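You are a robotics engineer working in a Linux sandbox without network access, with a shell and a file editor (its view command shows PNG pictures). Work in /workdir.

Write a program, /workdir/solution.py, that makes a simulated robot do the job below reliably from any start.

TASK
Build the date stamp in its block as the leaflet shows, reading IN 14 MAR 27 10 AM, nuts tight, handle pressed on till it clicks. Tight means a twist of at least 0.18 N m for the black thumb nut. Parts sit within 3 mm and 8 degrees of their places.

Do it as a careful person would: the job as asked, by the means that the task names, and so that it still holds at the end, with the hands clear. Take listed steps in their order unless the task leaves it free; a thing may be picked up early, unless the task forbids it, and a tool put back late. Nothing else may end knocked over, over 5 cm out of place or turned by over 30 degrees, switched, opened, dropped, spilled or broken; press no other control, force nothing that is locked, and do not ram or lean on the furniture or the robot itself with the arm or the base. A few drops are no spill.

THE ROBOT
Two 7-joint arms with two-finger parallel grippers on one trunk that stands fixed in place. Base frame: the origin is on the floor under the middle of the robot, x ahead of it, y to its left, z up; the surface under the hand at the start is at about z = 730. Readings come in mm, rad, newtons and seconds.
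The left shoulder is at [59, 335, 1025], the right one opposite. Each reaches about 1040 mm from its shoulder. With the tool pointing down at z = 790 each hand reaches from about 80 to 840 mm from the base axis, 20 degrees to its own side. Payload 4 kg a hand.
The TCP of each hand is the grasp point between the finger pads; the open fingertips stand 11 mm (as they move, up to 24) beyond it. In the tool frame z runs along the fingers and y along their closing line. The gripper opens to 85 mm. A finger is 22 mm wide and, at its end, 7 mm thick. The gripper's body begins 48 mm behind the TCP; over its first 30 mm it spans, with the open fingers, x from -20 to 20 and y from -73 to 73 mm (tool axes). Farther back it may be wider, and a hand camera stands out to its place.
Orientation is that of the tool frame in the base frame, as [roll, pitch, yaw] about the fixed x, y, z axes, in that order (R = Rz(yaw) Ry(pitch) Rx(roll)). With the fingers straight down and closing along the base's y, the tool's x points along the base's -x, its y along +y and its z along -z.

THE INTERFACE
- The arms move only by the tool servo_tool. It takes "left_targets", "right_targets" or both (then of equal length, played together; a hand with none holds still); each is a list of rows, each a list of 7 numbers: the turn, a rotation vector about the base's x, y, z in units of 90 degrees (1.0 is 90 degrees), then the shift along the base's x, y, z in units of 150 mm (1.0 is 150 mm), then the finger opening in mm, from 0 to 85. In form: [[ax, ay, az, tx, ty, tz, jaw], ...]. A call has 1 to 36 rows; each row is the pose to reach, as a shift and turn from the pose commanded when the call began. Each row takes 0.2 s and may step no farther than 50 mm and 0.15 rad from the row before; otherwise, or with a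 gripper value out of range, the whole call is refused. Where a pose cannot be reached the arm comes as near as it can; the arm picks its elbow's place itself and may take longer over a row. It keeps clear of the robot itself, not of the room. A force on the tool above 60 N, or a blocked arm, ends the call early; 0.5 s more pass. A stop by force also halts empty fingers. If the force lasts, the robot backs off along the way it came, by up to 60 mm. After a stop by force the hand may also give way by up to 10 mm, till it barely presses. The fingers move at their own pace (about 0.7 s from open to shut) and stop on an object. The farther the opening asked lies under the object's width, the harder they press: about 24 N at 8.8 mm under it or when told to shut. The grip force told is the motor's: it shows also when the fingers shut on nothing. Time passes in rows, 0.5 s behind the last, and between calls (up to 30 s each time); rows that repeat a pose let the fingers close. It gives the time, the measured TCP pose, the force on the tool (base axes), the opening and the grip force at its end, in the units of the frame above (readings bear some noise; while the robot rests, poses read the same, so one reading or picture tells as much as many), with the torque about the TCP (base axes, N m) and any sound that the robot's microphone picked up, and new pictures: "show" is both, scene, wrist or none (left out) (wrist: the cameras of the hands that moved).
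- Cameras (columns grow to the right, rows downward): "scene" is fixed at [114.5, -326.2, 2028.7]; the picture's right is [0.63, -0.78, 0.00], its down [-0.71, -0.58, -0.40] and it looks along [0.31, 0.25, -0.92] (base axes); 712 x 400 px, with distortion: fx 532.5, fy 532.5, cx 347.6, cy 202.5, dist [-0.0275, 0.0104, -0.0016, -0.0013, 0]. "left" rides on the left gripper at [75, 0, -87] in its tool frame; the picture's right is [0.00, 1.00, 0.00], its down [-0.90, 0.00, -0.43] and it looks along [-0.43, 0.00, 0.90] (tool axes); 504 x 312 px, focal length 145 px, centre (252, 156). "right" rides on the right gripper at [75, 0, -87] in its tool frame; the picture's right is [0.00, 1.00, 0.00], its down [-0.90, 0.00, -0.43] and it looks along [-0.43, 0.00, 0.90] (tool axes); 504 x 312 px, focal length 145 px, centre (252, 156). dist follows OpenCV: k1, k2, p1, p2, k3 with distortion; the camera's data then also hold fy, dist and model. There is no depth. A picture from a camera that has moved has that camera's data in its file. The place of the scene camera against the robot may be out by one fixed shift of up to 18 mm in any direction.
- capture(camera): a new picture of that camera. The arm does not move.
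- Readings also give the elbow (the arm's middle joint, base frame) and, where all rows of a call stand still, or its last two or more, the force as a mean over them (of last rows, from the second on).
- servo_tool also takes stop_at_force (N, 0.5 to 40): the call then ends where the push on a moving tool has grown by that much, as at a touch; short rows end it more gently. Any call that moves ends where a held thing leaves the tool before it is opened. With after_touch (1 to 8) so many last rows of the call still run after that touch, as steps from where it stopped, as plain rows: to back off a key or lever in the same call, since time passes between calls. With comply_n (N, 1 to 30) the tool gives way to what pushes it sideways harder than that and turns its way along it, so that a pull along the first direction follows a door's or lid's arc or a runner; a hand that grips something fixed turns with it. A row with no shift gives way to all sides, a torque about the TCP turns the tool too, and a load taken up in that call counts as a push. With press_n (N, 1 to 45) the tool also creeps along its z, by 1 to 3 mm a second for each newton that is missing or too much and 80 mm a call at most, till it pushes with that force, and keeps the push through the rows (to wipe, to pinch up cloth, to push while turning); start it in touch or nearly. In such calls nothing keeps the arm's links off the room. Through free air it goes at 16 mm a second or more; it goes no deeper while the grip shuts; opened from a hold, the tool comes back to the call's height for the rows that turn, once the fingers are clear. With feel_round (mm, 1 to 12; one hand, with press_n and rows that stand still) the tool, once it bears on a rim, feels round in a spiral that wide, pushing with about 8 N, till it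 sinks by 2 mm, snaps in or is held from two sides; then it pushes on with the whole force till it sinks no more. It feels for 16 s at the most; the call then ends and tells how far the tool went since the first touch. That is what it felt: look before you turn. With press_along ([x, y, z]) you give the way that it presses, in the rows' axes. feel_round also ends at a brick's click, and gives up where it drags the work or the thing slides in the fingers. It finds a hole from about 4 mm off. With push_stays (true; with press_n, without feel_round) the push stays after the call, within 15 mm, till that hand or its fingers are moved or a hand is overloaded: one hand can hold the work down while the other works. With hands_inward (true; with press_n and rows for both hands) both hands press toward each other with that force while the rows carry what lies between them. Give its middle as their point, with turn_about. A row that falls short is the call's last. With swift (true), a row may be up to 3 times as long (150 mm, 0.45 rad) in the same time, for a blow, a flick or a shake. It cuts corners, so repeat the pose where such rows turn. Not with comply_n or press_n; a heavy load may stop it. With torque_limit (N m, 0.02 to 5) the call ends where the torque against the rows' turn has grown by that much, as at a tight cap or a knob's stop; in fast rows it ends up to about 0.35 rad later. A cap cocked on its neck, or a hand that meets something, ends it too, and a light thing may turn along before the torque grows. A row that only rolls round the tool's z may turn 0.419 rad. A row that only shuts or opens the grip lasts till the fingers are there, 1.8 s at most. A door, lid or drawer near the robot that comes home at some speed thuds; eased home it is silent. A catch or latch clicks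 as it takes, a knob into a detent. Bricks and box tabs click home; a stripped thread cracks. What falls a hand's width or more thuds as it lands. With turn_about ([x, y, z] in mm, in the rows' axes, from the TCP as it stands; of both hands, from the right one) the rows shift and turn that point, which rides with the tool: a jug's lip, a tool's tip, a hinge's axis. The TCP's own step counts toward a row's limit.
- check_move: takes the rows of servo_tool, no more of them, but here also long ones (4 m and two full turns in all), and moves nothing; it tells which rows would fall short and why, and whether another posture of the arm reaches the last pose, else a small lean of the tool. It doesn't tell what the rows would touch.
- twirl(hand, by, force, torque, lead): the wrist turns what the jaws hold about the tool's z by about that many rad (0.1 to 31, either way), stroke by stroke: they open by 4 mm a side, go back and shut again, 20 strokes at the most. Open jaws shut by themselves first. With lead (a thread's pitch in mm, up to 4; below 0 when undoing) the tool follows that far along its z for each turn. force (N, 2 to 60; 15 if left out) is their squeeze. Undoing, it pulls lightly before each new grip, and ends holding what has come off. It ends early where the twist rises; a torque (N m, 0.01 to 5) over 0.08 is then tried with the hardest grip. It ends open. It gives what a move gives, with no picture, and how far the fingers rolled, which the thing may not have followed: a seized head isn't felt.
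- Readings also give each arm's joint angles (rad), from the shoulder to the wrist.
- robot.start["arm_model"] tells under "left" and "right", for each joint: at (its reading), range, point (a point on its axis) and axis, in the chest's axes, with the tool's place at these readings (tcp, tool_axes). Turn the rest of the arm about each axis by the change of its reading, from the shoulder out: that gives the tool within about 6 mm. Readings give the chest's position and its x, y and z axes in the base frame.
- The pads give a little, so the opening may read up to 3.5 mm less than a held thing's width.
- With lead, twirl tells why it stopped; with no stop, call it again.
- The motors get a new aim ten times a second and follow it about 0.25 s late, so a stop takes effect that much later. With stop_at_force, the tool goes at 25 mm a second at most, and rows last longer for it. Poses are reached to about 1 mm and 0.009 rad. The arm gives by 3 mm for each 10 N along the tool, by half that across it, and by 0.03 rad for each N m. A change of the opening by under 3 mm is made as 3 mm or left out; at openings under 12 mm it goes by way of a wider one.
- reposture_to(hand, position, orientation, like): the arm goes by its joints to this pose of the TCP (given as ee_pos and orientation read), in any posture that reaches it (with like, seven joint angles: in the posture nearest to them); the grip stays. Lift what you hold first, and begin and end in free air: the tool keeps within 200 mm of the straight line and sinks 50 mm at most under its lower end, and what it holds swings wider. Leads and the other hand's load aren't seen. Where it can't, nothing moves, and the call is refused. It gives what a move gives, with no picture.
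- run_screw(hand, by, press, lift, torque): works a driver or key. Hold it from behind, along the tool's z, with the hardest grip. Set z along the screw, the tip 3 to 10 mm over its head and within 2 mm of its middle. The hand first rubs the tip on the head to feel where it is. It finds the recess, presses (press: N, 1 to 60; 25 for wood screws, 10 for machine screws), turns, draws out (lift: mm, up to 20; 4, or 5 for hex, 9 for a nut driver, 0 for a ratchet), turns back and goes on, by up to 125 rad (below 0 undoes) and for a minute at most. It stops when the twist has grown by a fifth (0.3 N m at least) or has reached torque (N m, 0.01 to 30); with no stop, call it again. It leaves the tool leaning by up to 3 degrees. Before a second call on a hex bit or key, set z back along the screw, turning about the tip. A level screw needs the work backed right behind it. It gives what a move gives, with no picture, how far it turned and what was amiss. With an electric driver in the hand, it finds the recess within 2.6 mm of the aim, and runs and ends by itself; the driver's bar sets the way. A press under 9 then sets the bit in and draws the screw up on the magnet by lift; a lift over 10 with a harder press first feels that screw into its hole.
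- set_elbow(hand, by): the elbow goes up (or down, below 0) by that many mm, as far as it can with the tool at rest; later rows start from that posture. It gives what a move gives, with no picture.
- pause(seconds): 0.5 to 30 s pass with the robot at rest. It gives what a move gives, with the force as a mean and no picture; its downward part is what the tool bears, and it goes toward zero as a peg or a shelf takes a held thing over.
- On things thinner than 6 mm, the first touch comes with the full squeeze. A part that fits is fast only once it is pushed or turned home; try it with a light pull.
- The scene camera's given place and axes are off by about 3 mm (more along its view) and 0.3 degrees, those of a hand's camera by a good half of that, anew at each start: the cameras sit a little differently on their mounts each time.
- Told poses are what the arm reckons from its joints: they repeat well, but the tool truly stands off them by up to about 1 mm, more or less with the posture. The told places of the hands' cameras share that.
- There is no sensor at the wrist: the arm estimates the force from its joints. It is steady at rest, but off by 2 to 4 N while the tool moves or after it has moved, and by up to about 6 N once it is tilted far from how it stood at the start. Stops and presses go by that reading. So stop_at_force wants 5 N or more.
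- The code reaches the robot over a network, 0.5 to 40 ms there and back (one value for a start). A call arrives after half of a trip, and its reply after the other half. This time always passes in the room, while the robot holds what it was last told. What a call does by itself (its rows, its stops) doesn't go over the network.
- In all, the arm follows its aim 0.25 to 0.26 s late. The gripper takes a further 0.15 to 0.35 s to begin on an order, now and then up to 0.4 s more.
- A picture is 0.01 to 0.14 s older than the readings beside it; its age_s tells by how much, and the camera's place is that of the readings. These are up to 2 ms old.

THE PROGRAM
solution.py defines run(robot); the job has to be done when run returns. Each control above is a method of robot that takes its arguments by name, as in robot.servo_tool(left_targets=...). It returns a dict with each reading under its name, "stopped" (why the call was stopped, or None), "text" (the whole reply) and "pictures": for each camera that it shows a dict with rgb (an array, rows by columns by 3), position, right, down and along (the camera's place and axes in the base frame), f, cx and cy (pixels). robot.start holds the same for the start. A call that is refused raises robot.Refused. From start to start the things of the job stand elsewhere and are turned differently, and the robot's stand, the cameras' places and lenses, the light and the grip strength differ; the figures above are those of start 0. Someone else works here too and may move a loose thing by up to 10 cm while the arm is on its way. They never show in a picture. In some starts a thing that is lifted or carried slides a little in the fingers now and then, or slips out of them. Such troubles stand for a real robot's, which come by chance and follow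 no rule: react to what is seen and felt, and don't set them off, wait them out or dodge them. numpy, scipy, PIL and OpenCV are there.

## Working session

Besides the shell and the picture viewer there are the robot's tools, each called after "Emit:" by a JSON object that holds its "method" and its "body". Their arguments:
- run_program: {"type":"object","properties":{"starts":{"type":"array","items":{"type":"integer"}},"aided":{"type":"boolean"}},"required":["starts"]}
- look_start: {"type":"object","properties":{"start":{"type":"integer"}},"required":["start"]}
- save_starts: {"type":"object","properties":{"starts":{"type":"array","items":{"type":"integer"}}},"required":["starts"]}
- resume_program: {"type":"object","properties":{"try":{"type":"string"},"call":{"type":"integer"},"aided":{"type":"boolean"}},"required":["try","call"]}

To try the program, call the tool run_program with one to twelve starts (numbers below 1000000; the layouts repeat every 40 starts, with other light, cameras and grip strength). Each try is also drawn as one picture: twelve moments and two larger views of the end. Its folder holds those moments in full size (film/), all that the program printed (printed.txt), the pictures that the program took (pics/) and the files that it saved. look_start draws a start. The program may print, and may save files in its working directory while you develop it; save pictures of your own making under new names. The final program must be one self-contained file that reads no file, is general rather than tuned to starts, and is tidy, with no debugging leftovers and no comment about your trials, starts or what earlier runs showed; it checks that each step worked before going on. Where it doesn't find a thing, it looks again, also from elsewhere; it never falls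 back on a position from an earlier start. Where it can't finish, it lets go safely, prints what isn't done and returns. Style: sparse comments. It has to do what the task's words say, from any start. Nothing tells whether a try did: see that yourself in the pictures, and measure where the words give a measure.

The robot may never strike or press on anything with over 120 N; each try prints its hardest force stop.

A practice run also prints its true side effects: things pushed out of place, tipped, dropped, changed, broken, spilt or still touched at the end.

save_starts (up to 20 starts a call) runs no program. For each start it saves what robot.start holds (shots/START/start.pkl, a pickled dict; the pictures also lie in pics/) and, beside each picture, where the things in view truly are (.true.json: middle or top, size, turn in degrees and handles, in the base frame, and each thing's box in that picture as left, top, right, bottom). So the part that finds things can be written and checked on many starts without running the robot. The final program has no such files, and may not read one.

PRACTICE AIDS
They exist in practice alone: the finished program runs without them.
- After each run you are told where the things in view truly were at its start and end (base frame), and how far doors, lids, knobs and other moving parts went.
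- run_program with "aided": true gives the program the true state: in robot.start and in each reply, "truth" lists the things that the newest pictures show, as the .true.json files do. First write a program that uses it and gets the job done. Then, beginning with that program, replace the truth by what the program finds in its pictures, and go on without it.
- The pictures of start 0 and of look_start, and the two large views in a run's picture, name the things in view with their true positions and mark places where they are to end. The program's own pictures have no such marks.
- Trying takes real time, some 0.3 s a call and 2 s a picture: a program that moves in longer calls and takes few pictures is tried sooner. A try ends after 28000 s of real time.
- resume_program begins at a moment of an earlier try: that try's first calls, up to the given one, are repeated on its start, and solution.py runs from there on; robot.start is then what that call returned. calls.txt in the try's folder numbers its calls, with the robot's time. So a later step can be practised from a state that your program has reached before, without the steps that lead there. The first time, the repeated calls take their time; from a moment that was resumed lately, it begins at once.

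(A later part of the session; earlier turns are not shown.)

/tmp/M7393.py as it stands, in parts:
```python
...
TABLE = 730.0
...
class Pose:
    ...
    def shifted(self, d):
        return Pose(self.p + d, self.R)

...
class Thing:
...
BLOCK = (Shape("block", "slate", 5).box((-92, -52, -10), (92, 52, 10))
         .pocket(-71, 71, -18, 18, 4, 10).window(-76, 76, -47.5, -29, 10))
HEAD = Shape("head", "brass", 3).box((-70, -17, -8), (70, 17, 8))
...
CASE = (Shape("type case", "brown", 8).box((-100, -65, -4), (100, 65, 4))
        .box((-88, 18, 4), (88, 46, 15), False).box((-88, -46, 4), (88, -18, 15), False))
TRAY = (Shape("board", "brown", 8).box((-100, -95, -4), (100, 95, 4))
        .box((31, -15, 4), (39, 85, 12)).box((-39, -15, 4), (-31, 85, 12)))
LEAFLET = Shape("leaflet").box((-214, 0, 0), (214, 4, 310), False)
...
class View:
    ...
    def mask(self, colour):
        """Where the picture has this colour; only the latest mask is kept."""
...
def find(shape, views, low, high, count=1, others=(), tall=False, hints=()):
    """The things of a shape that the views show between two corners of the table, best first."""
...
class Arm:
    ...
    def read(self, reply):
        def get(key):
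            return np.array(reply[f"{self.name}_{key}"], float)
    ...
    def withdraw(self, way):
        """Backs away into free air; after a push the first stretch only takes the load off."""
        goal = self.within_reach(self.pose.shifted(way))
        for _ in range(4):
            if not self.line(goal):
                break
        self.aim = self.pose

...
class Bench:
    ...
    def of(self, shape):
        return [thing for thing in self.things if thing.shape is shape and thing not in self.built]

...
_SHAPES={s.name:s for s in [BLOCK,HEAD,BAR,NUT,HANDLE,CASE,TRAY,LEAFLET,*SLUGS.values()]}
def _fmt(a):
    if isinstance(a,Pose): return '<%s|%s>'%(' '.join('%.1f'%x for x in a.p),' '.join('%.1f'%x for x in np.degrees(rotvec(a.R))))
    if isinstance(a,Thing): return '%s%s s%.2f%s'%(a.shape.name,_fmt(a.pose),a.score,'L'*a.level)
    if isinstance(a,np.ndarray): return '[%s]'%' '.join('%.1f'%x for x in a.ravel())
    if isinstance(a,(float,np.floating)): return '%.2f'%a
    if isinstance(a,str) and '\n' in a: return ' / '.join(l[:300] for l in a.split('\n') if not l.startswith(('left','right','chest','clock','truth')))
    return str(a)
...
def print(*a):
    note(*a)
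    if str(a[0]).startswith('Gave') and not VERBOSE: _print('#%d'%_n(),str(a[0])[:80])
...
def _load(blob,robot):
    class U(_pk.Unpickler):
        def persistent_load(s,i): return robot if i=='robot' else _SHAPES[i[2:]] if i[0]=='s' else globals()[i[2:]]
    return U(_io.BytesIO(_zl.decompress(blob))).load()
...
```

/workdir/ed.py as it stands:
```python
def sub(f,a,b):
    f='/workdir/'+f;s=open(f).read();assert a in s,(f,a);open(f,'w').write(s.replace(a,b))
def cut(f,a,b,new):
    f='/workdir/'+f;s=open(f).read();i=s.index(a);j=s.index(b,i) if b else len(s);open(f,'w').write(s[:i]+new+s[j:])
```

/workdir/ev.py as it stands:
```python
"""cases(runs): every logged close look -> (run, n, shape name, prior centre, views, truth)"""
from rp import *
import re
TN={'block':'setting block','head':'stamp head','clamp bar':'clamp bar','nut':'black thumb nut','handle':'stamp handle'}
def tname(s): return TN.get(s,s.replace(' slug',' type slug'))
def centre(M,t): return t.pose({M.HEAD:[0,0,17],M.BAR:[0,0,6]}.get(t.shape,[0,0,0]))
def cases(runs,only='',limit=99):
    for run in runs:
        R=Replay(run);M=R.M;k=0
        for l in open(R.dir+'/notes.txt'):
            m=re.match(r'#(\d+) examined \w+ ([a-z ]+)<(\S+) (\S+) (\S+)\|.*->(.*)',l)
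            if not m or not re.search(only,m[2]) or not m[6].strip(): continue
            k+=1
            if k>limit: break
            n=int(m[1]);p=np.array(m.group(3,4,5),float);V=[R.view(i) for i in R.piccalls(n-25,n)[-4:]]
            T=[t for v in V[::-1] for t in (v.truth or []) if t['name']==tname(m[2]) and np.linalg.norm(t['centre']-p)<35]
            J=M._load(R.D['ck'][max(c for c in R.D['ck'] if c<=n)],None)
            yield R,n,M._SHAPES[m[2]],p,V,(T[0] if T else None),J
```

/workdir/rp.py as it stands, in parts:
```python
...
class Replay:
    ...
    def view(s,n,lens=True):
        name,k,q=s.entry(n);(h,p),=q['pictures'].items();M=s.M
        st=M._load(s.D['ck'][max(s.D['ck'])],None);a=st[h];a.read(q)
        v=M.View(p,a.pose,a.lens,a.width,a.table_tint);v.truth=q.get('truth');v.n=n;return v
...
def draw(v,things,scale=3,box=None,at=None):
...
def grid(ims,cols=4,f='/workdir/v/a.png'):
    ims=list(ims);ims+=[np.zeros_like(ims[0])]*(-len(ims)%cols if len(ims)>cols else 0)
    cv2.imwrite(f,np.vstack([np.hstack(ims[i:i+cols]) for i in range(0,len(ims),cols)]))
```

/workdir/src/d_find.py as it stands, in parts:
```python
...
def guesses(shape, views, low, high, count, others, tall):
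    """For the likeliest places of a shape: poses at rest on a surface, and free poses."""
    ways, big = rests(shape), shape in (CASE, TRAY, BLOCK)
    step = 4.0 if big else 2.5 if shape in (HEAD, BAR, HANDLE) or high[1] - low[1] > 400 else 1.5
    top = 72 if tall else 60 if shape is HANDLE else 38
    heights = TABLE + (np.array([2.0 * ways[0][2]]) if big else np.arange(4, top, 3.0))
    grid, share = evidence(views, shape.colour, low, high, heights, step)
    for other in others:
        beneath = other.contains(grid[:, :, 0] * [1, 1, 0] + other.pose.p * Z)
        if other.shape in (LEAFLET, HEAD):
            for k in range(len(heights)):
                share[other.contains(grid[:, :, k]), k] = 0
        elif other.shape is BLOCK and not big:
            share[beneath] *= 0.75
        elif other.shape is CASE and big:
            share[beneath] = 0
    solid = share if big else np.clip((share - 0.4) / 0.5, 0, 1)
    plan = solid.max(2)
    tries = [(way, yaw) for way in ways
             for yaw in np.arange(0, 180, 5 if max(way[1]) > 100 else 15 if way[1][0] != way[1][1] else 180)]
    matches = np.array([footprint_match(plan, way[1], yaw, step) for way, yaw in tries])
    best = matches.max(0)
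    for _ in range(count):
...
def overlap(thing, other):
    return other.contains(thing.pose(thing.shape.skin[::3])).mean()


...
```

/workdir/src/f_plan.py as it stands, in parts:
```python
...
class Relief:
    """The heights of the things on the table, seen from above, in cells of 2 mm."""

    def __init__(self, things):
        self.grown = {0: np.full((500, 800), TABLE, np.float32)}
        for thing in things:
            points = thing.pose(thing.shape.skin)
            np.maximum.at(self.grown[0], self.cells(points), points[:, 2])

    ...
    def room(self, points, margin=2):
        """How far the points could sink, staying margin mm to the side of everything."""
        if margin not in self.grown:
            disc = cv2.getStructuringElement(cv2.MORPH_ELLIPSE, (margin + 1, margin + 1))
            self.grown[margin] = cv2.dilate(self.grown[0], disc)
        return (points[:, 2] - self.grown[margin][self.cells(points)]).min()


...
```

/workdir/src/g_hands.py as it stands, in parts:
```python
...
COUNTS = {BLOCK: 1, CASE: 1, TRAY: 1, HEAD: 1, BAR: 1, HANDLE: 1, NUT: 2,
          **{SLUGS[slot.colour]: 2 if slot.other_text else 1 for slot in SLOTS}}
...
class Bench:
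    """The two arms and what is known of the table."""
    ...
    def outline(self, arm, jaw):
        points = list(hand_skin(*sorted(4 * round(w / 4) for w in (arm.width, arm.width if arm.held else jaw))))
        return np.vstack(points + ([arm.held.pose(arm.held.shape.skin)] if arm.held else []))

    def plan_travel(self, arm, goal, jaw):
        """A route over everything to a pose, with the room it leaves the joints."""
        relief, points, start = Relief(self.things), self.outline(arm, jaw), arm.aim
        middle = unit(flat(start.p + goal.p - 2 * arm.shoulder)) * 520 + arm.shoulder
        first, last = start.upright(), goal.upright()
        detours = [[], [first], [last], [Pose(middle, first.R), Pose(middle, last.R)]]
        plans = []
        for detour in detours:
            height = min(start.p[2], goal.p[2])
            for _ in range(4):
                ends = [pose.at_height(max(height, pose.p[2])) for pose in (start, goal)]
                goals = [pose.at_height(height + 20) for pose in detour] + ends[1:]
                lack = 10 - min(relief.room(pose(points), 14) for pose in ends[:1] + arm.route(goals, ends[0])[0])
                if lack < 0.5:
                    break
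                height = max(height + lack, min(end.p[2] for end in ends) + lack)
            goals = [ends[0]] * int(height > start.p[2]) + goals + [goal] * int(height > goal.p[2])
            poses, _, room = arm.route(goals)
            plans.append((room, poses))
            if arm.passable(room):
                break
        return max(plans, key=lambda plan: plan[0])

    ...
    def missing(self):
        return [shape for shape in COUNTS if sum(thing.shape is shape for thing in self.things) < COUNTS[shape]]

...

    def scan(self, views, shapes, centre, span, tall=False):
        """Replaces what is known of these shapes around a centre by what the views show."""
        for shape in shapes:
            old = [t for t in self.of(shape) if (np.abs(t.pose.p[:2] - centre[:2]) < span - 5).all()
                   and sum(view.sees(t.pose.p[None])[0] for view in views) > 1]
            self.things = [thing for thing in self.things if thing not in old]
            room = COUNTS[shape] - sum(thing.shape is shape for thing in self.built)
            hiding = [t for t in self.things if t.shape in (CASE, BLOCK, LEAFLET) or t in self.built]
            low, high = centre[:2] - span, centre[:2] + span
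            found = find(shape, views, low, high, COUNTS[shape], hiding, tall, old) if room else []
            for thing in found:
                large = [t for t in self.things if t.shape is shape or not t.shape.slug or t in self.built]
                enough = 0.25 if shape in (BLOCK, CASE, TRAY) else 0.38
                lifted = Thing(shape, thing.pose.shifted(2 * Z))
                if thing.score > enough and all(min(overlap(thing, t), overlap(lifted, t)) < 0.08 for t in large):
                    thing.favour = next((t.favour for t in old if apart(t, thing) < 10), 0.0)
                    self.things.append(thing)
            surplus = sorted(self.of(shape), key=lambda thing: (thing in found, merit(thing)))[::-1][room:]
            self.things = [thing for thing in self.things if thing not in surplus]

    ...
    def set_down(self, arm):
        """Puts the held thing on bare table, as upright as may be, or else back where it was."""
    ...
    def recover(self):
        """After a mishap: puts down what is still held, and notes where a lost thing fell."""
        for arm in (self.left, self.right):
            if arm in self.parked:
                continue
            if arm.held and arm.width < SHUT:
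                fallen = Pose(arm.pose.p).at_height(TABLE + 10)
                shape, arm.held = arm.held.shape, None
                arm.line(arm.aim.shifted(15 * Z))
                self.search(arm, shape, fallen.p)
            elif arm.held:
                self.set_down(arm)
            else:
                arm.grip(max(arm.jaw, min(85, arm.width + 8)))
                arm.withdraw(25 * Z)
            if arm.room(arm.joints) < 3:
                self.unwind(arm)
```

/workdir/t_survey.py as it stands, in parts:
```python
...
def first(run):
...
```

```bash
cd /workdir && export OMP_NUM_THREADS=1; python - <<'E'
from rp import *
R=Replay('032_start655',693);M=R.M
for n in sorted(R.D['ck']):
    st=M._load(R.D['ck'][n],None);print(n,[M._fmt(t) for t in st['things'] if t.shape is M.HANDLE])
last=None
for i,(n,k,q) in enumerate(R.D['log']):
    t=[x['centre'] for x in q.get('truth') or [] if 'handle' in x['name']]
    if t and (last is None or np.abs(np.subtract(t[0],last)).max()>3): print(i+1,t);last=t[0]
E
```

```text
0 []
68 []
99 []
164 []
232 []
297 []
365 []
429 []
505 []
591 []
622 []
693 []
1 [[597.0, -348.0, 745.0]]
713 [[537.0, -330.0, 745.0]]
714 [[477.0, -294.0, 745.0]]
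715 [[438.0, -214.0, 745.0]]
716 [[397.0, -130.0, 745.0]]
717 [[392.0, -91.0, 745.0]]
719 [[396.0, -89.0, 745.0]]
```

```bash
cd /workdir && export OMP_NUM_THREADS=1; cat > t_a.py <<'E'
from t_survey import *
R,M,J,V,T=first('032_start655')
print([M._fmt(t) for t in J.of(M.HANDLE)+J.of(M.LEAFLET)])
p=np.array([597,-348,745.])
vs=sorted(V,key=lambda v:np.linalg.norm(v.camera.p-p))[:4]
f=M.find(M.HANDLE,V,p-120,p+120,1,[],False);print([M._fmt(t) for t in f])
print([M._fmt(t) for t in M.find(M.HANDLE,V,np.array([340,-690.]),np.array([900,490.]),1,[t for t in J.things if t.shape in (M.CASE,M.BLOCK,M.LEAFLET)],False)])
ims=[draw(v,f[:1],4,40,p) for v in vs]
for v in vs:
    import copy;w=copy.copy(v);w.rgb=np.dstack([v.mask('wood')*255]*3);ims.append(draw(w,[],4,40,p))
ims+=[draw(R.view(n),[],4,40,[398,-66,742]) for n in (731,733,737,739)]
grid(ims,4)
E
python t_a.py
```

```text
['leaflet<870.0 -24.5 730.0|-26.6 22.2 -77.3> s1.00', 'leaflet<874.0 -27.5 730.0|-26.6 22.2 -77.3> s1.00']
['handle<681.4 -276.3 763.5|-0.0 0.0 19.1> s0.19L', 'handle<588.9 -350.4 763.7|-0.0 0.0 -15.8> s0.14L']
['handle<771.7 270.1 764.5|0.7 -13.5 -9.1> s0.29', 'handle<588.7 -350.4 764.0|0.0 0.0 2.8> s0.14L']
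```

View /workdir/v/a.png

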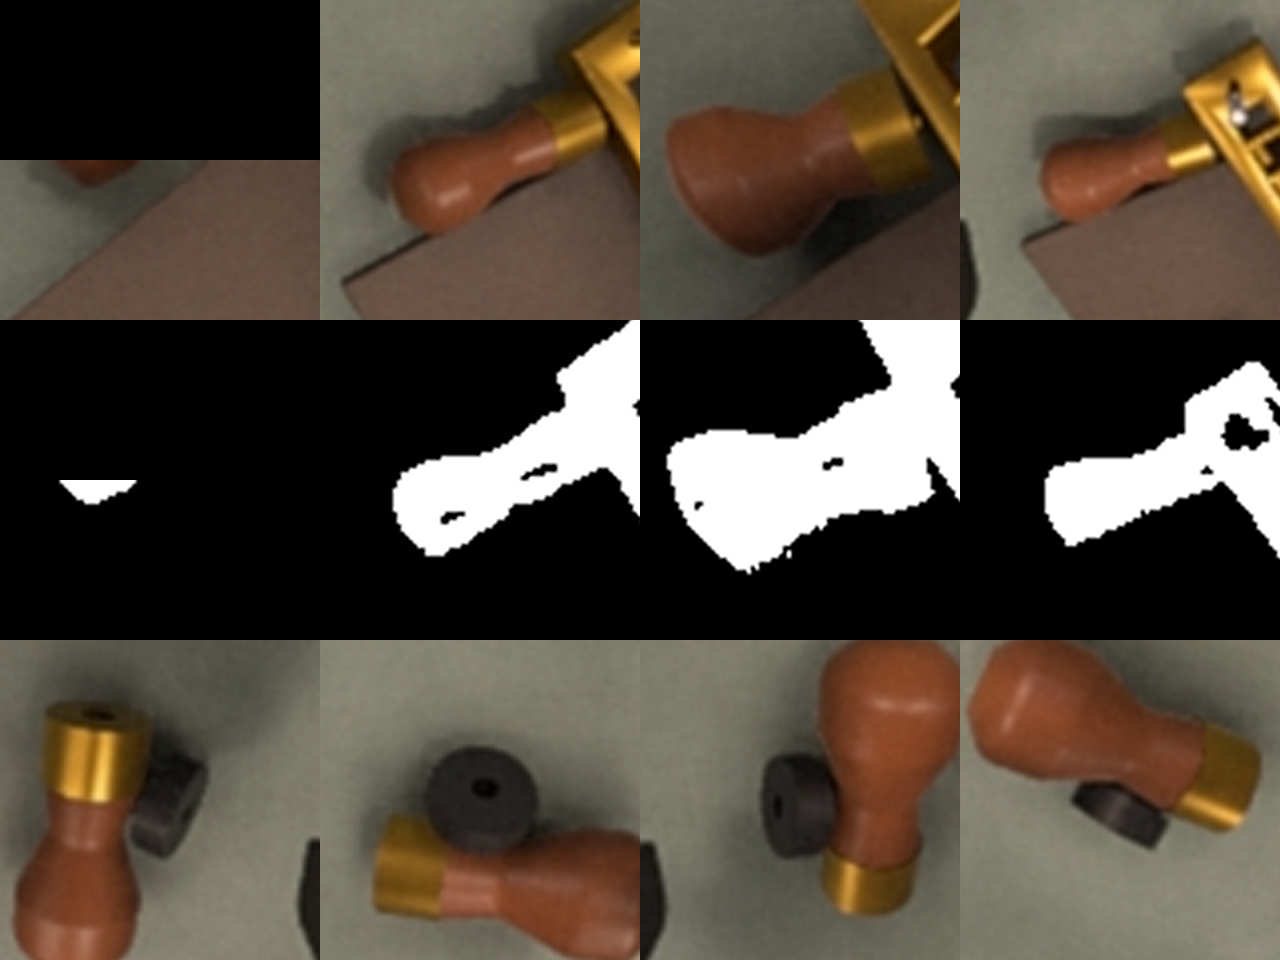

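```bash
cd /workdir && export OMP_NUM_THREADS=1; grep -h " missing ." runs/02[4689]*/notes.txt runs/03[12]*/notes.txt | sed 's/^#[0-9]* //' | sort | uniq -c; cat > t_b.py <<'E'
from ed import *
sub('src/f_plan.py','''    def __init__(self, things):
        self.grown = {0: np.full((500, 800), TABLE, np.float32)}''','''    def __init__(self, things, floor=TABLE):
        self.grown = {0: np.full((500, 800), floor, np.float32)}''')
sub('src/g_hands.py','''        relief, points, start = Relief(self.things), self.outline(arm, jaw), arm.aim
''','''        relief = Relief(self.things, TABLE + 45 if self.missing() else TABLE)
        points, start = self.outline(arm, jaw), arm.aim
''')
sub('src/g_hands.py','''        return [shape for shape in COUNTS if sum(thing.shape is shape for thing in self.things) < COUNTS[shape]]''','''        known = self.things + [arm.held for arm in (self.left, self.right) if arm.held]
        return [shape for shape in COUNTS if sum(thing.shape is shape for thing in known) < COUNTS[shape]]''')
sub('src/g_hands.py','''            elif arm.held:
                self.set_down(arm)''','''            elif arm.held:
                arm.withdraw(25 * Z)
                self.set_down(arm)''')
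sub('src/g_hands.py','''            for thing in found:
                large = [t for t in self.things if t.shape is shape or not t.shape.slug or t in self.built]
                enough = 0.25 if shape in (BLOCK, CASE, TRAY) else 0.38
                lifted = Thing(shape, thing.pose.shifted(2 * Z))
                if thing.score > enough and all(min(overlap(thing, t), overlap(lifted, t)) < 0.08 for t in large):
                    thing.favour''','''            for thing in found:
                if self.plausible(thing):
                    thing.favour''')
sub('src/g_hands.py','''    def scan(self, views''','''    def plausible(self, thing):
        """Whether a find fits well enough, rests on something and is not inside another thing."""
        shape, lifted = thing.shape, replace(thing, pose=thing.pose.shifted(2 * Z))
        large = [t for t in self.things if t.shape is shape or not t.shape.slug or t in self.built]
        ground = Relief([t for t in self.things if t.shape is not LEAFLET])
        return (thing.score > (0.25 if shape in (BLOCK, CASE, TRAY) else 0.38)
                and ground.room(thing.pose(shape.skin), 4) < 22
                and all(min(overlap(thing, t), overlap(lifted, t)) < 0.08 for t in large))

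    def scan(self, views''')
sub('src/d_find.py','''        if other.shape in (LEAFLET, HEAD):
            for k''','''        if other.shape is HEAD:
            for k''')
sub('src/d_find.py','''        elif other.shape is CASE and big:''','''        elif other.shape is LEAFLET or (other.shape is CASE and big):''')
E
python t_b.py; cat > t_h.py <<'E'
"""handle (or other shape) in the first survey of runs"""
from t_survey import *
import t_survey
nm=sys.argv[1]
for run in sys.argv[2:]:
    run=os.path.basename(run)
    if not os.path.exists('runs/'+run+'/log.pkl'): continue
    R=Replay(run);M=R.M;sc=M.Bench.scan;M.Bench.scan=lambda *a:None;t_survey.Replay=lambda r:R
    R,M,J,V,T=first(run);sh=M._SHAPES[nm]
    st=M._load(R.D['ck'][sorted(R.D['ck'])[1]],None);J.things=J.of(M.LEAFLET)+[t for t in st['things'] if t.shape in (M.BLOCK,M.CASE,M.TRAY,M.HEAD,M.BAR)]
    if os.environ.get('X'): exec(open(os.environ['X']).read(),M.__dict__)
    sc(J,V,[sh],np.array([620,-100]),np.array([280,590]))
    tr=[x['centre'] for x in T if tname(nm)==x['name']]
    print(run[1:3]+run[9:],*['%.2f/%d'%(t.score,min(np.linalg.norm(centre(M,t)-c) for c in tr)) for t in J.of(sh)] or ['MISS'],end=' | ',flush=True)
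E
python t_h.py handle runs/032_* runs/031_* runs/028_* runs/024_start15
```

```text
      8 missing handle
      1 missing nut
      2 missing red slug white slug blue slug
3243 0.77/2 | 32445 0.74/0 | 32488 0.77/0 | 32529 0.79/1 | 32573 0.77/1 | 32614 0.79/1 | 32655 MISS | 32696 0.85/1 | 32737 MISS | 32778 0.83/1 | 31122 0.76/1 | 31161 0.77/1 | 31207 0.77/0 | 31250 0.85/2 | 31291 0.78/2 | 31332 0.81/2 | 3143 0.75/1 | 3144 0.60/0 | 3146 0.76/0 | 3179 0.80/0 | 2818 0.79/1 | 2827 0.61/0 | 2828 0.83/1 | 2829 0.82/2 | 2830 0.73/1 | 2831 0.79/0 | 2832 0.75/1 | 2833 0.76/1 | 2834 0.74/0 | 2835 0.70/2 | 2415 MISS | 
```

```bash
cd /workdir && wc -l src/*.py && cat src/d_find.py
```

```text
  101 src/a_math.py
  173 src/b_shapes.py
  159 src/c_view.py
  308 src/d_find.py
  227 src/e_arm.py
  190 src/f_plan.py
  347 src/g_hands.py
  245 src/h_job.py
 1750 total


# ---------------------------------------------------------------- finding things

LYING = [spin(Y, 90), spin(Y, 90) @ spin(Z, 90)]


def evidence(views, colour, low, high, heights, step):
    """A grid, and for each of its points the share of the views that show the colour there."""
    ticks = np.arange(low[0], high[0], step), np.arange(low[1], high[1], step), heights
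    grid = np.stack(np.meshgrid(*map(np.float32, ticks), indexing="ij"), -1)
    votes, seen = np.zeros((2, *grid.shape[:3]), np.float32)
    for view in views:
        columns = np.linalg.norm(grid[:, :, 0, :2] - view.camera.p[:2], axis=2) < 1.3 * (view.camera.p[2] - TABLE)
        image = np.dstack([view.clear, view.clear * view.mask(colour)])
        for k in range(len(heights)):
            found = sample(image, view.project(grid[columns, k]))
            seen[columns, k] += found[:, 0]
            votes[columns, k] += found[:, 1]
    return grid, votes / np.maximum(seen, 1.6)


def footprint_match(plan, size, yaw, step):
    """How well a turned rectangle, full inside and empty around, fits at each cell of a plan."""
    half = np.array(size) / 2
    n = int((np.linalg.norm(half) + 8) / step) + 1
    cells = np.stack(np.meshgrid(*[np.arange(-n, n + 1) * step] * 2, indexing="ij"), -1)
    out = (np.abs(cells @ spin(Z, yaw)[:2, :2]) - half).max(2)
    inside, ring = np.clip(0.5 - out / step, 0, 1), (out > 3) & (out < 9)
    kernel = inside / inside.sum() - 0.7 * ring / ring.sum()
    return cv2.filter2D(plan, -1, kernel.astype(np.float32), borderType=cv2.BORDER_CONSTANT)


def rests(shape):
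    """Ways of resting on a level surface: the turn, the footprint and the origin's height."""
    low, high = shape.boxes[0]
    if shape is HANDLE:
        return [(LYING[0], (66, 28), 15), (AXES, (31, 31), 34)]
    if shape is NUT:
        return [(AXES, (23, 23), 6)]
    if shape.slug:
        return [(AXES, (high - low)[:2], 15)] + [(R, (27, abs(R @ (high - low))[1]), abs(R @ high)[2]) for R in LYING]
    return [(AXES, (high - low)[:2], high[2])]


def guesses(shape, views, low, high, count, others, tall):
    """For the likeliest places of a shape: poses at rest on a surface, and free poses."""
    ways, big = rests(shape), shape in (CASE, TRAY, BLOCK)
    step = 4.0 if big else 2.5 if shape in (HEAD, BAR, HANDLE) or high[1] - low[1] > 400 else 1.5
    top = 72 if tall else 60 if shape is HANDLE else 38
    heights = TABLE + (np.array([2.0 * ways[0][2]]) if big else np.arange(4, top, 3.0))
    grid, share = evidence(views, shape.colour, low, high, heights, step)
    for other in others:
        beneath = other.contains(grid[:, :, 0] * [1, 1, 0] + other.pose.p * Z)
        if other.shape is HEAD:
            for k in range(len(heights)):
                share[other.contains(grid[:, :, k]), k] = 0
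        elif other.shape is BLOCK and not big:
            share[beneath] *= 0.75
        elif other.shape is LEAFLET or (other.shape is CASE and big):
            share[beneath] = 0
    solid = share if big else np.clip((share - 0.4) / 0.5, 0, 1)
    plan = solid.max(2)
    tries = [(way, yaw) for way in ways
             for yaw in np.arange(0, 180, 5 if max(way[1]) > 100 else 15 if way[1][0] != way[1][1] else 180)]
    matches = np.array([footprint_match(plan, way[1], yaw, step) for way, yaw in tries])
    best = matches.max(0)
    for _ in range(count):
        i, j = np.unravel_index(best.argmax(), best.shape)
        if best[i, j] < 0.2:
            return
        centre, level, free = grid[i, j, 0].astype(float), [], []
        window = tuple(slice(max(0, k - int(120 / step)), k + int(120 / step)) for k in (i, j))
        cells, filled = grid[window], solid[window]
        distance = np.linalg.norm(cells[:, :, 0] - centre, axis=2)
        (_, size, _), yaw = tries[matches[:, i, j].argmax()]
        covered = (np.abs((cells[:, :, 0] - centre) @ spin(Z, yaw))[..., :2] < np.array(size) / 2).all(2)
        best[window][covered | (distance < max(20, min(ways[0][1])))] = 0
        for way in ways:
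            R, size, lift = way
            yaw = max((matches[k, i, j], yaw) for k, (tried, yaw) in enumerate(tries) if tried is way)[1]
            if big:
                turns = range(0, 360, 90 if shape is TRAY else 180)
                level += [Pose(centre, spin(Z, yaw + turn)).at_height(TABLE + lift) for turn in turns]
                continue
            local = (cells - centre) @ spin(Z, yaw)
            within = (np.abs(local[..., :2]) < np.array(size) / 2).all(3)
            slope, z = np.polyfit(local[within, 0], cells[within, 2], 1, w=filled[within] + 1e-6)
            pitch = np.degrees(np.arctan(slope)) if size[0] > 60 else 0
            turns = (0, 180) if shape in (HEAD, HANDLE) else (0,)
            free += [Pose(centre, spin(Z, yaw) @ spin(Y, -pitch) @ spin(Z, turn) @ R).at_height(z) for turn in turns]
            for surface in (TABLE, TABLE + 8) if size[0] < 60 else ():
                layer = filled[..., np.abs(heights - surface - 1.4 * lift).argmin()]
                weight = layer * (distance < 26) + 1e-6 * within[..., 0]
                spot = np.average(cells[:, :, 0].reshape(-1, 3), 0, weight.ravel())
                turns = (0, 45, 90, 135) if R is AXES and size[0] != size[1] else (0,)
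                level += [Pose(spot, spin(Z, yaw + turn) @ R).at_height(surface + lift) for turn in turns]
        yield level, free


def leaning(shape, pose):
    """Other starting poses for a thing that may lean on something."""
    def about(axis, angles):
        return [Pose(pose.p, spin(axis, a) @ pose.R) for a in angles]

    if shape is NUT:
        return [p for a in range(0, 360, 60) for p in about(spin(Z, a) @ X, (30, 65))]
    if shape.slug:
        return [p for axis in pose.R.T if abs(axis[2]) < 0.7 for p in about(axis, (-55, -25, 25, 55))]
    along = pose.R[:, 2 if shape is HANDLE else 0]
    return about(along, (-20, 20)) + about(unit(np.cross(along, Z) + 1e-6), (-12, 12)) + [
        pose.shifted(d) for d in (8 * along, -8 * along, 6 * Z, -6 * Z)]


def tone_at(thing, views, points, image):
    """The mean of a picture-derived image over those points of a thing that can be seen."""
    world = thing.pose(points)
    values = np.concatenate([sample(image(view), view.project(world))[view.sees(world, [thing])] for view in views])
    return values.mean() if len(values) else 0.0


def flipped(thing):
    turn = Pose(3 * Z, spin(X, 180)) if thing.shape.slug else Pose(R=spin(X if thing.shape is NUT else Z, 180))
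    return replace(thing, pose=thing.pose @ turn)


def patchiness(slug, view):
    """How far a picture is from showing each face of a slug in one tone, and its foot in that of rubber."""
    middle = slug.pose([0, 0, 1.5])
    reach = int(26 * view.f / np.linalg.norm(middle - view.camera.p))
    uv = view.project(middle) + np.mgrid[-reach:reach:0.7, -reach:reach:0.7].reshape(2, -1).T
    uv = uv[sample(view.clear, uv) > 0.99]
    camera = slug.pose.inv() @ view.camera
    rays = np.c_[(uv - view.centre) / view.f, np.ones(len(uv))] @ camera.R.T + 1e-9
    body, foot = slug.shape.boxes
    faces, nearest = np.full(len(uv), -1), np.full(len(uv), np.inf)
    for k, (low, high) in enumerate([(body[0] - [2, 2, 6], body[1] + [2, 2, 6]), body, foot]):
        t0, t1 = (low - camera.p) / rays, (high - camera.p) / rays
        enter = np.minimum(t0, t1)
        hit = enter.max(1) < np.minimum(nearest, np.maximum(t0, t1).min(1))
        faces[hit] = 3 * k + enter[hit].argmax(1) if k else 0
        nearest[hit] = enter[hit].max(1) if k else np.inf
    tones, total = sample(view.tones, uv), 0.0
    for face in set(faces) - {-1}:
        tone = np.median(tones[faces == face], axis=0)
        if face >= 6:
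            tone = np.clip(tone, *np.reshape(COLOURS["rubber"], (3, 2)).T)
        total += np.minimum(np.linalg.norm(tones[faces == face] - tone, axis=1), 0.6).sum()
    return total / max(1, (faces >= 0).sum())


def hub_shows(nut, view):
    """Above zero where the wall of the hub under a nut shows as a dark arc; zero if it faces away."""
    eye = unit(nut.pose.inv()(view.camera.p))
    rays = np.array([spin(Z, heading(eye) + a) @ X for a in range(-50, 51, 10)])
    points = nut.pose(np.arange(4.5, 10.6, 0.5)[:, None, None] * rays - 4.5 * Z)
    if not 0.25 < -eye[2] < 0.98 or not view.sees(points[[0, -1]].reshape(-1, 3)).all():
        return 0.0
    light = sample(view.tones[..., 2], view.project(points)).mean(1)
    return min(0.1, max(min(light[:k].max(), light[k:].max()) - light[k] for k in range(1, 9)) - 0.05)


def marks(thing, views):
    """Higher where the thing's one-sided features show as this pose has them."""
    def light(view):
        return view.tones[..., 2]

    if thing.shape is BLOCK:
        return tone_at(thing, views, box_skin((-70, -46, 10), (70, -31, 10), 5), light)
    if thing.shape is HEAD:
        walls = [(a.x + a.width / 2 + b.x - b.width / 2) / 2 for a, b in zip(SLOTS, SLOTS[1:])]
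        return tone_at(thing, views, np.array([(x, y, 8) for x in walls for y in range(-6, 7)]), light)
    if thing.shape.slug:
        return merit(thing) - 8 * np.mean([patchiness(thing, view) for view in views])
    if thing.shape is NUT:
        return sum(hub_shows(thing, view) for view in views) + 0.3 * merit(thing) + 0.02 * thing.pose.R[2, 2]
    return 0.0


def overlap(thing, other):
    return other.contains(thing.pose(thing.shape.skin[::3])).mean()


def refine(shape, pose, views, level, others=(), reaches=(5, 4, 3, 2, 1.5)):
    thing = fit_edges(shape, pose, views, ON_TABLE if level else FREE, reaches, others)
    thing.level = level
    thing.score -= 2 * max([0] + [overlap(thing, other) - 0.04 for other in others])
    return thing


def levelled(thing):
    """The nearest pose in which the thing would rest flat on something, or None."""
    axes = [0, 1, 2] if thing.shape.slug else [2]
    up = max((s * thing.pose.R[:, k] for k in axes for s in (1, -1)), key=lambda axis: axis[2])
    if angle(up, Z) > 14:
        return None
    pose = Pose(thing.pose.p, aligning(up, Z) @ thing.pose.R)
    gaps = np.array([0, 8, 14, 16, 20]) + TABLE - pose(thing.shape.skin)[:, 2].min()
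    return pose.shifted(gaps[np.abs(gaps).argmin()] * Z) if np.abs(gaps).min() < 3.5 else None


def merit(thing):
    sunk = TABLE - thing.pose(thing.shape.skin)[:, 2].min()
    return thing.score + 0.05 * thing.level - 0.03 * max(0, sunk - 1.5)


def find(shape, views, low, high, count=1, others=(), tall=False, hints=()):
    """The things of a shape that the views show between two corners of the table, best first."""
    things = []
    count += 3 if shape.colour in ("white", "steel") else 1
    hinted = [([], [hint.pose]) for hint in hints if shape not in (CASE, TRAY, BLOCK)]
    for level, free in [*guesses(shape, views, low, high, count, others, tall), *hinted]:
        spot = (level + free)[0].p
        near = sorted(views, key=lambda v: np.linalg.norm(v.camera.p - spot) + 500 * (not v.sees(spot[None]).any()))[:4]
        fits = [refine(shape, pose, near, True, others) for pose in level]
        if free:
            free += [thing.pose for thing in sorted(fits, key=merit)[-2:]]
            fits += [refine(shape, pose, near, False, others) for pose in free]
            best = max(fits, key=merit)
            if 0.3 < merit(best) and (best.score < 0.7 or not best.level):
                fits += [refine(shape, pose, near, False, others) for pose in leaning(shape, best.pose)]
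        best = max(fits, key=merit)
        ways = []
        for way in (best, flipped(best)):
            fits = [refine(shape, way.pose, near, not free, others, (3, 2, 1.5, 1.5))]
            if free and levelled(fits[0]):
                rest = levelled(fits[0])
                for z in (rest.p[2], np.clip(fits[0].pose.p[2], rest.p[2] - 1.5, rest.p[2] + 1.5)):
                    fits.append(refine(shape, rest.at_height(z), near, True, others, (3, 2, 1.5, 1.5)))
            ways.append(max(fits, key=merit))
        things.append(max(ways, key=lambda thing: marks(thing, near)))
    kept = []
    for thing in sorted(things, key=merit, reverse=True):
        if thing.pose.p[2] < TABLE + 100 and all(np.linalg.norm(thing.pose.p - other.pose.p) > 12 for other in kept):
            kept.append(thing)
    return kept


# Strokes as x y pairs, in tenths of the letter height.
GLYPHS = {"0": "3 0 1 1 0 5 1 9 3 10 5 9 6 5 5 1 3 0", "1": "0 8 3 10 3 0|0 0 6.5 0",
          "2": "0 8 1 10 5 10 6 7 0 1 0 0 6 0", "4": "5 0 5 10 0 3 7 3", "5": "6 10 1 10 0 5 3 6 6 5 6 1 3 0 0 1",
          "7": "0 10 6 10 3 4 2 0", "A": "0 0 5 10 10 0|2 3 8 3", "I": "0 0 0 10|1 0 1 10",
          "M": "1 0 1 10 5.5 1 10 10 10 0", "N": "1 0 1 10 8 0 8 10", "P": "1 0 1 10 7 10 8 7 7 4 1 4",
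          "R": "1 0 1 10 7 10 8 7 6 5 1 5|5 5 9 0", "Y": "0 10 4 4 8 10|4 4 4 0"}


def lettering(text, width, fill):
    """The text as it stands on a slug of this width, at 5 pixels a millimetre."""
    strokes, x = [], 0.0
    for letter in text:
        lines = [np.array(line.split(), float).reshape(-1, 2) for line in GLYPHS[letter].split("|")]
        strokes += [line + [x, 0] for line in lines]
        x += np.vstack(lines)[:, 0].max() + 2.4
    scale = 5 * min(0.6, fill * width / (x - 2.4))
    image = np.zeros((46, int(5 * width) - 12), np.float32)
    for line in strokes:
        pixels = (line - [(x - 2.4) / 2, 5]) * [scale, -scale] + (np.array(image.shape[::-1]) - 1) / 2
        cv2.polylines(image, [(pixels * 16).astype(np.int32)], False, 1, 3, shift=4)
    return cv2.GaussianBlur(image, (0, 0), 3)


def legibility(thing, views, text):
    """How well the text shows on a slug's top and front, if the slug stands as posed."""
    width = 2 * thing.shape.boxes[0][1][0]
    patterns = [lettering(text, width, fill) * (1 if thing.shape.colour == "red" else -1) for fill in (0.66, 0.71)]
    rows, columns = np.array(patterns[0].shape) + 8
    a, b = np.meshgrid((np.arange(columns) - (columns - 1) / 2) / 5, ((rows - 1) / 2 - np.arange(rows)) / 5)
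    score = 0.0
    for face, normal, weight in ((np.dstack([a, b, 0 * a + 15]), Z, 1), (np.dstack([a, 0 * a - 8, b + 9]), -Y, 0.5)):
        points, matches = thing.pose(face), []
        for view in views:
            squarely = angle(view.camera.p - points.mean((0, 1)), thing.pose.R @ normal) < 68
            if squarely and view.sees(points[::9, ::9].reshape(-1, 3)).all():
                patch = np.log(sample(view.rgb[..., 1], view.project(points)) + 10)
                match = max(cv2.matchTemplate(patch, pattern, cv2.TM_CCOEFF_NORMED).max() for pattern in patterns)
                matches.append(match * min(1, patch.std() / 0.04))
        score += weight * (np.mean(sorted(matches)[-2:]) if matches else 0.4)
    return score


def read_slug(thing, views, slot):
    """The slug turned so that its text is upright, how sure that is, and how much it favours the wanted text."""
    ways = [thing, replace(thing, pose=thing.pose @ Pose(R=spin(Z, 180)))]
    texts = slot.text, slot.other_text or slot.text
    scores = np.array([[legibility(way, views, text) for way in ways] for text in texts])
    k = scores.max(0).argmax()
    return ways[k], np.ptp(scores.max(0)), scores[0, k] - scores[1, k]


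def find_leaflet(views):
    """The leaflet as slabs that lean back, laid out from the ends of its lower edge."""
    grid, share = evidence(views, "white", (680, -750), (1000, 600), [TABLE + 2], 4.0)
    paper = cv2.morphologyEx((share[..., 0] > 0.55).astype(np.uint8), cv2.MORPH_CLOSE, np.ones((5, 5)))
    paper = cv2.morphologyEx(paper, cv2.MORPH_OPEN, np.ones((9, 5)))
    columns = np.flatnonzero(paper.sum(0) > 7)
    if len(columns) < 30:
        return []
    front = grid[paper[:, columns].argmax(0), columns, 0].astype(float)
    lines = [(a, unit(b - a)) for a, b in zip(front, front[25:])]
    near = max((np.abs(np.cross(front - a, along)[:, 2]) < 5 for a, along in lines), key=np.sum)
    slope = np.polyfit(front[near, 1], front[near, 0], 1)[0]
    R = spin(Z, heading([-slope, -1])) @ spin(X, -32)
    slabs, certain = [], []
    for end, inward in ((front[near][0], -R[:, 0]), (front[near][-1], R[:, 0])):
        slabs.append(Thing(LEAFLET, Pose(end + 209 * inward, R).at_height(TABLE), 1.0))
        beside = end - 25 * inward
        certain.append(evidence(views, "table", beside - 8, beside + 8, [TABLE], 4.0)[1].mean() > 0.95)
    return list(itertools.compress(slabs, certain)) or slabs
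```

```bash
cd /workdir && cat t_h.py && ls runs | tail -30
```

```text
"""handle (or other shape) in the first survey of runs"""
from t_survey import *
import t_survey
nm=sys.argv[1]
for run in sys.argv[2:]:
    run=os.path.basename(run)
    if not os.path.exists('runs/'+run+'/log.pkl'): continue
    R=Replay(run);M=R.M;sc=M.Bench.scan;M.Bench.scan=lambda *a:None;t_survey.Replay=lambda r:R
    R,M,J,V,T=first(run);sh=M._SHAPES[nm]
    st=M._load(R.D['ck'][sorted(R.D['ck'])[1]],None);J.things=J.of(M.LEAFLET)+[t for t in st['things'] if t.shape in (M.BLOCK,M.CASE,M.TRAY,M.HEAD,M.BAR)]
    if os.environ.get('X'): exec(open(os.environ['X']).read(),M.__dict__)
    sc(J,V,[sh],np.array([620,-100]),np.array([280,590]))
    tr=[x['centre'] for x in T if tname(nm)==x['name']]
    print(run[1:3]+run[9:],*['%.2f/%d'%(t.score,min(np.linalg.norm(centre(M,t)-c) for c in tr)) for t in J.of(sh)] or ['MISS'],end=' | ',flush=True)
029_start13
029_start21
029_start23
029_start24
029_start36
029_start38
029_start39
029_start8
029_start9
030_start39
031_start122
031_start161
031_start207
031_start250
031_start291
031_start332
031_start43
031_start44
031_start46
031_start79
032_start43
032_start445
032_start488
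032_start529
032_start573
032_start614
032_start655
032_start696
032_start737
032_start778
```

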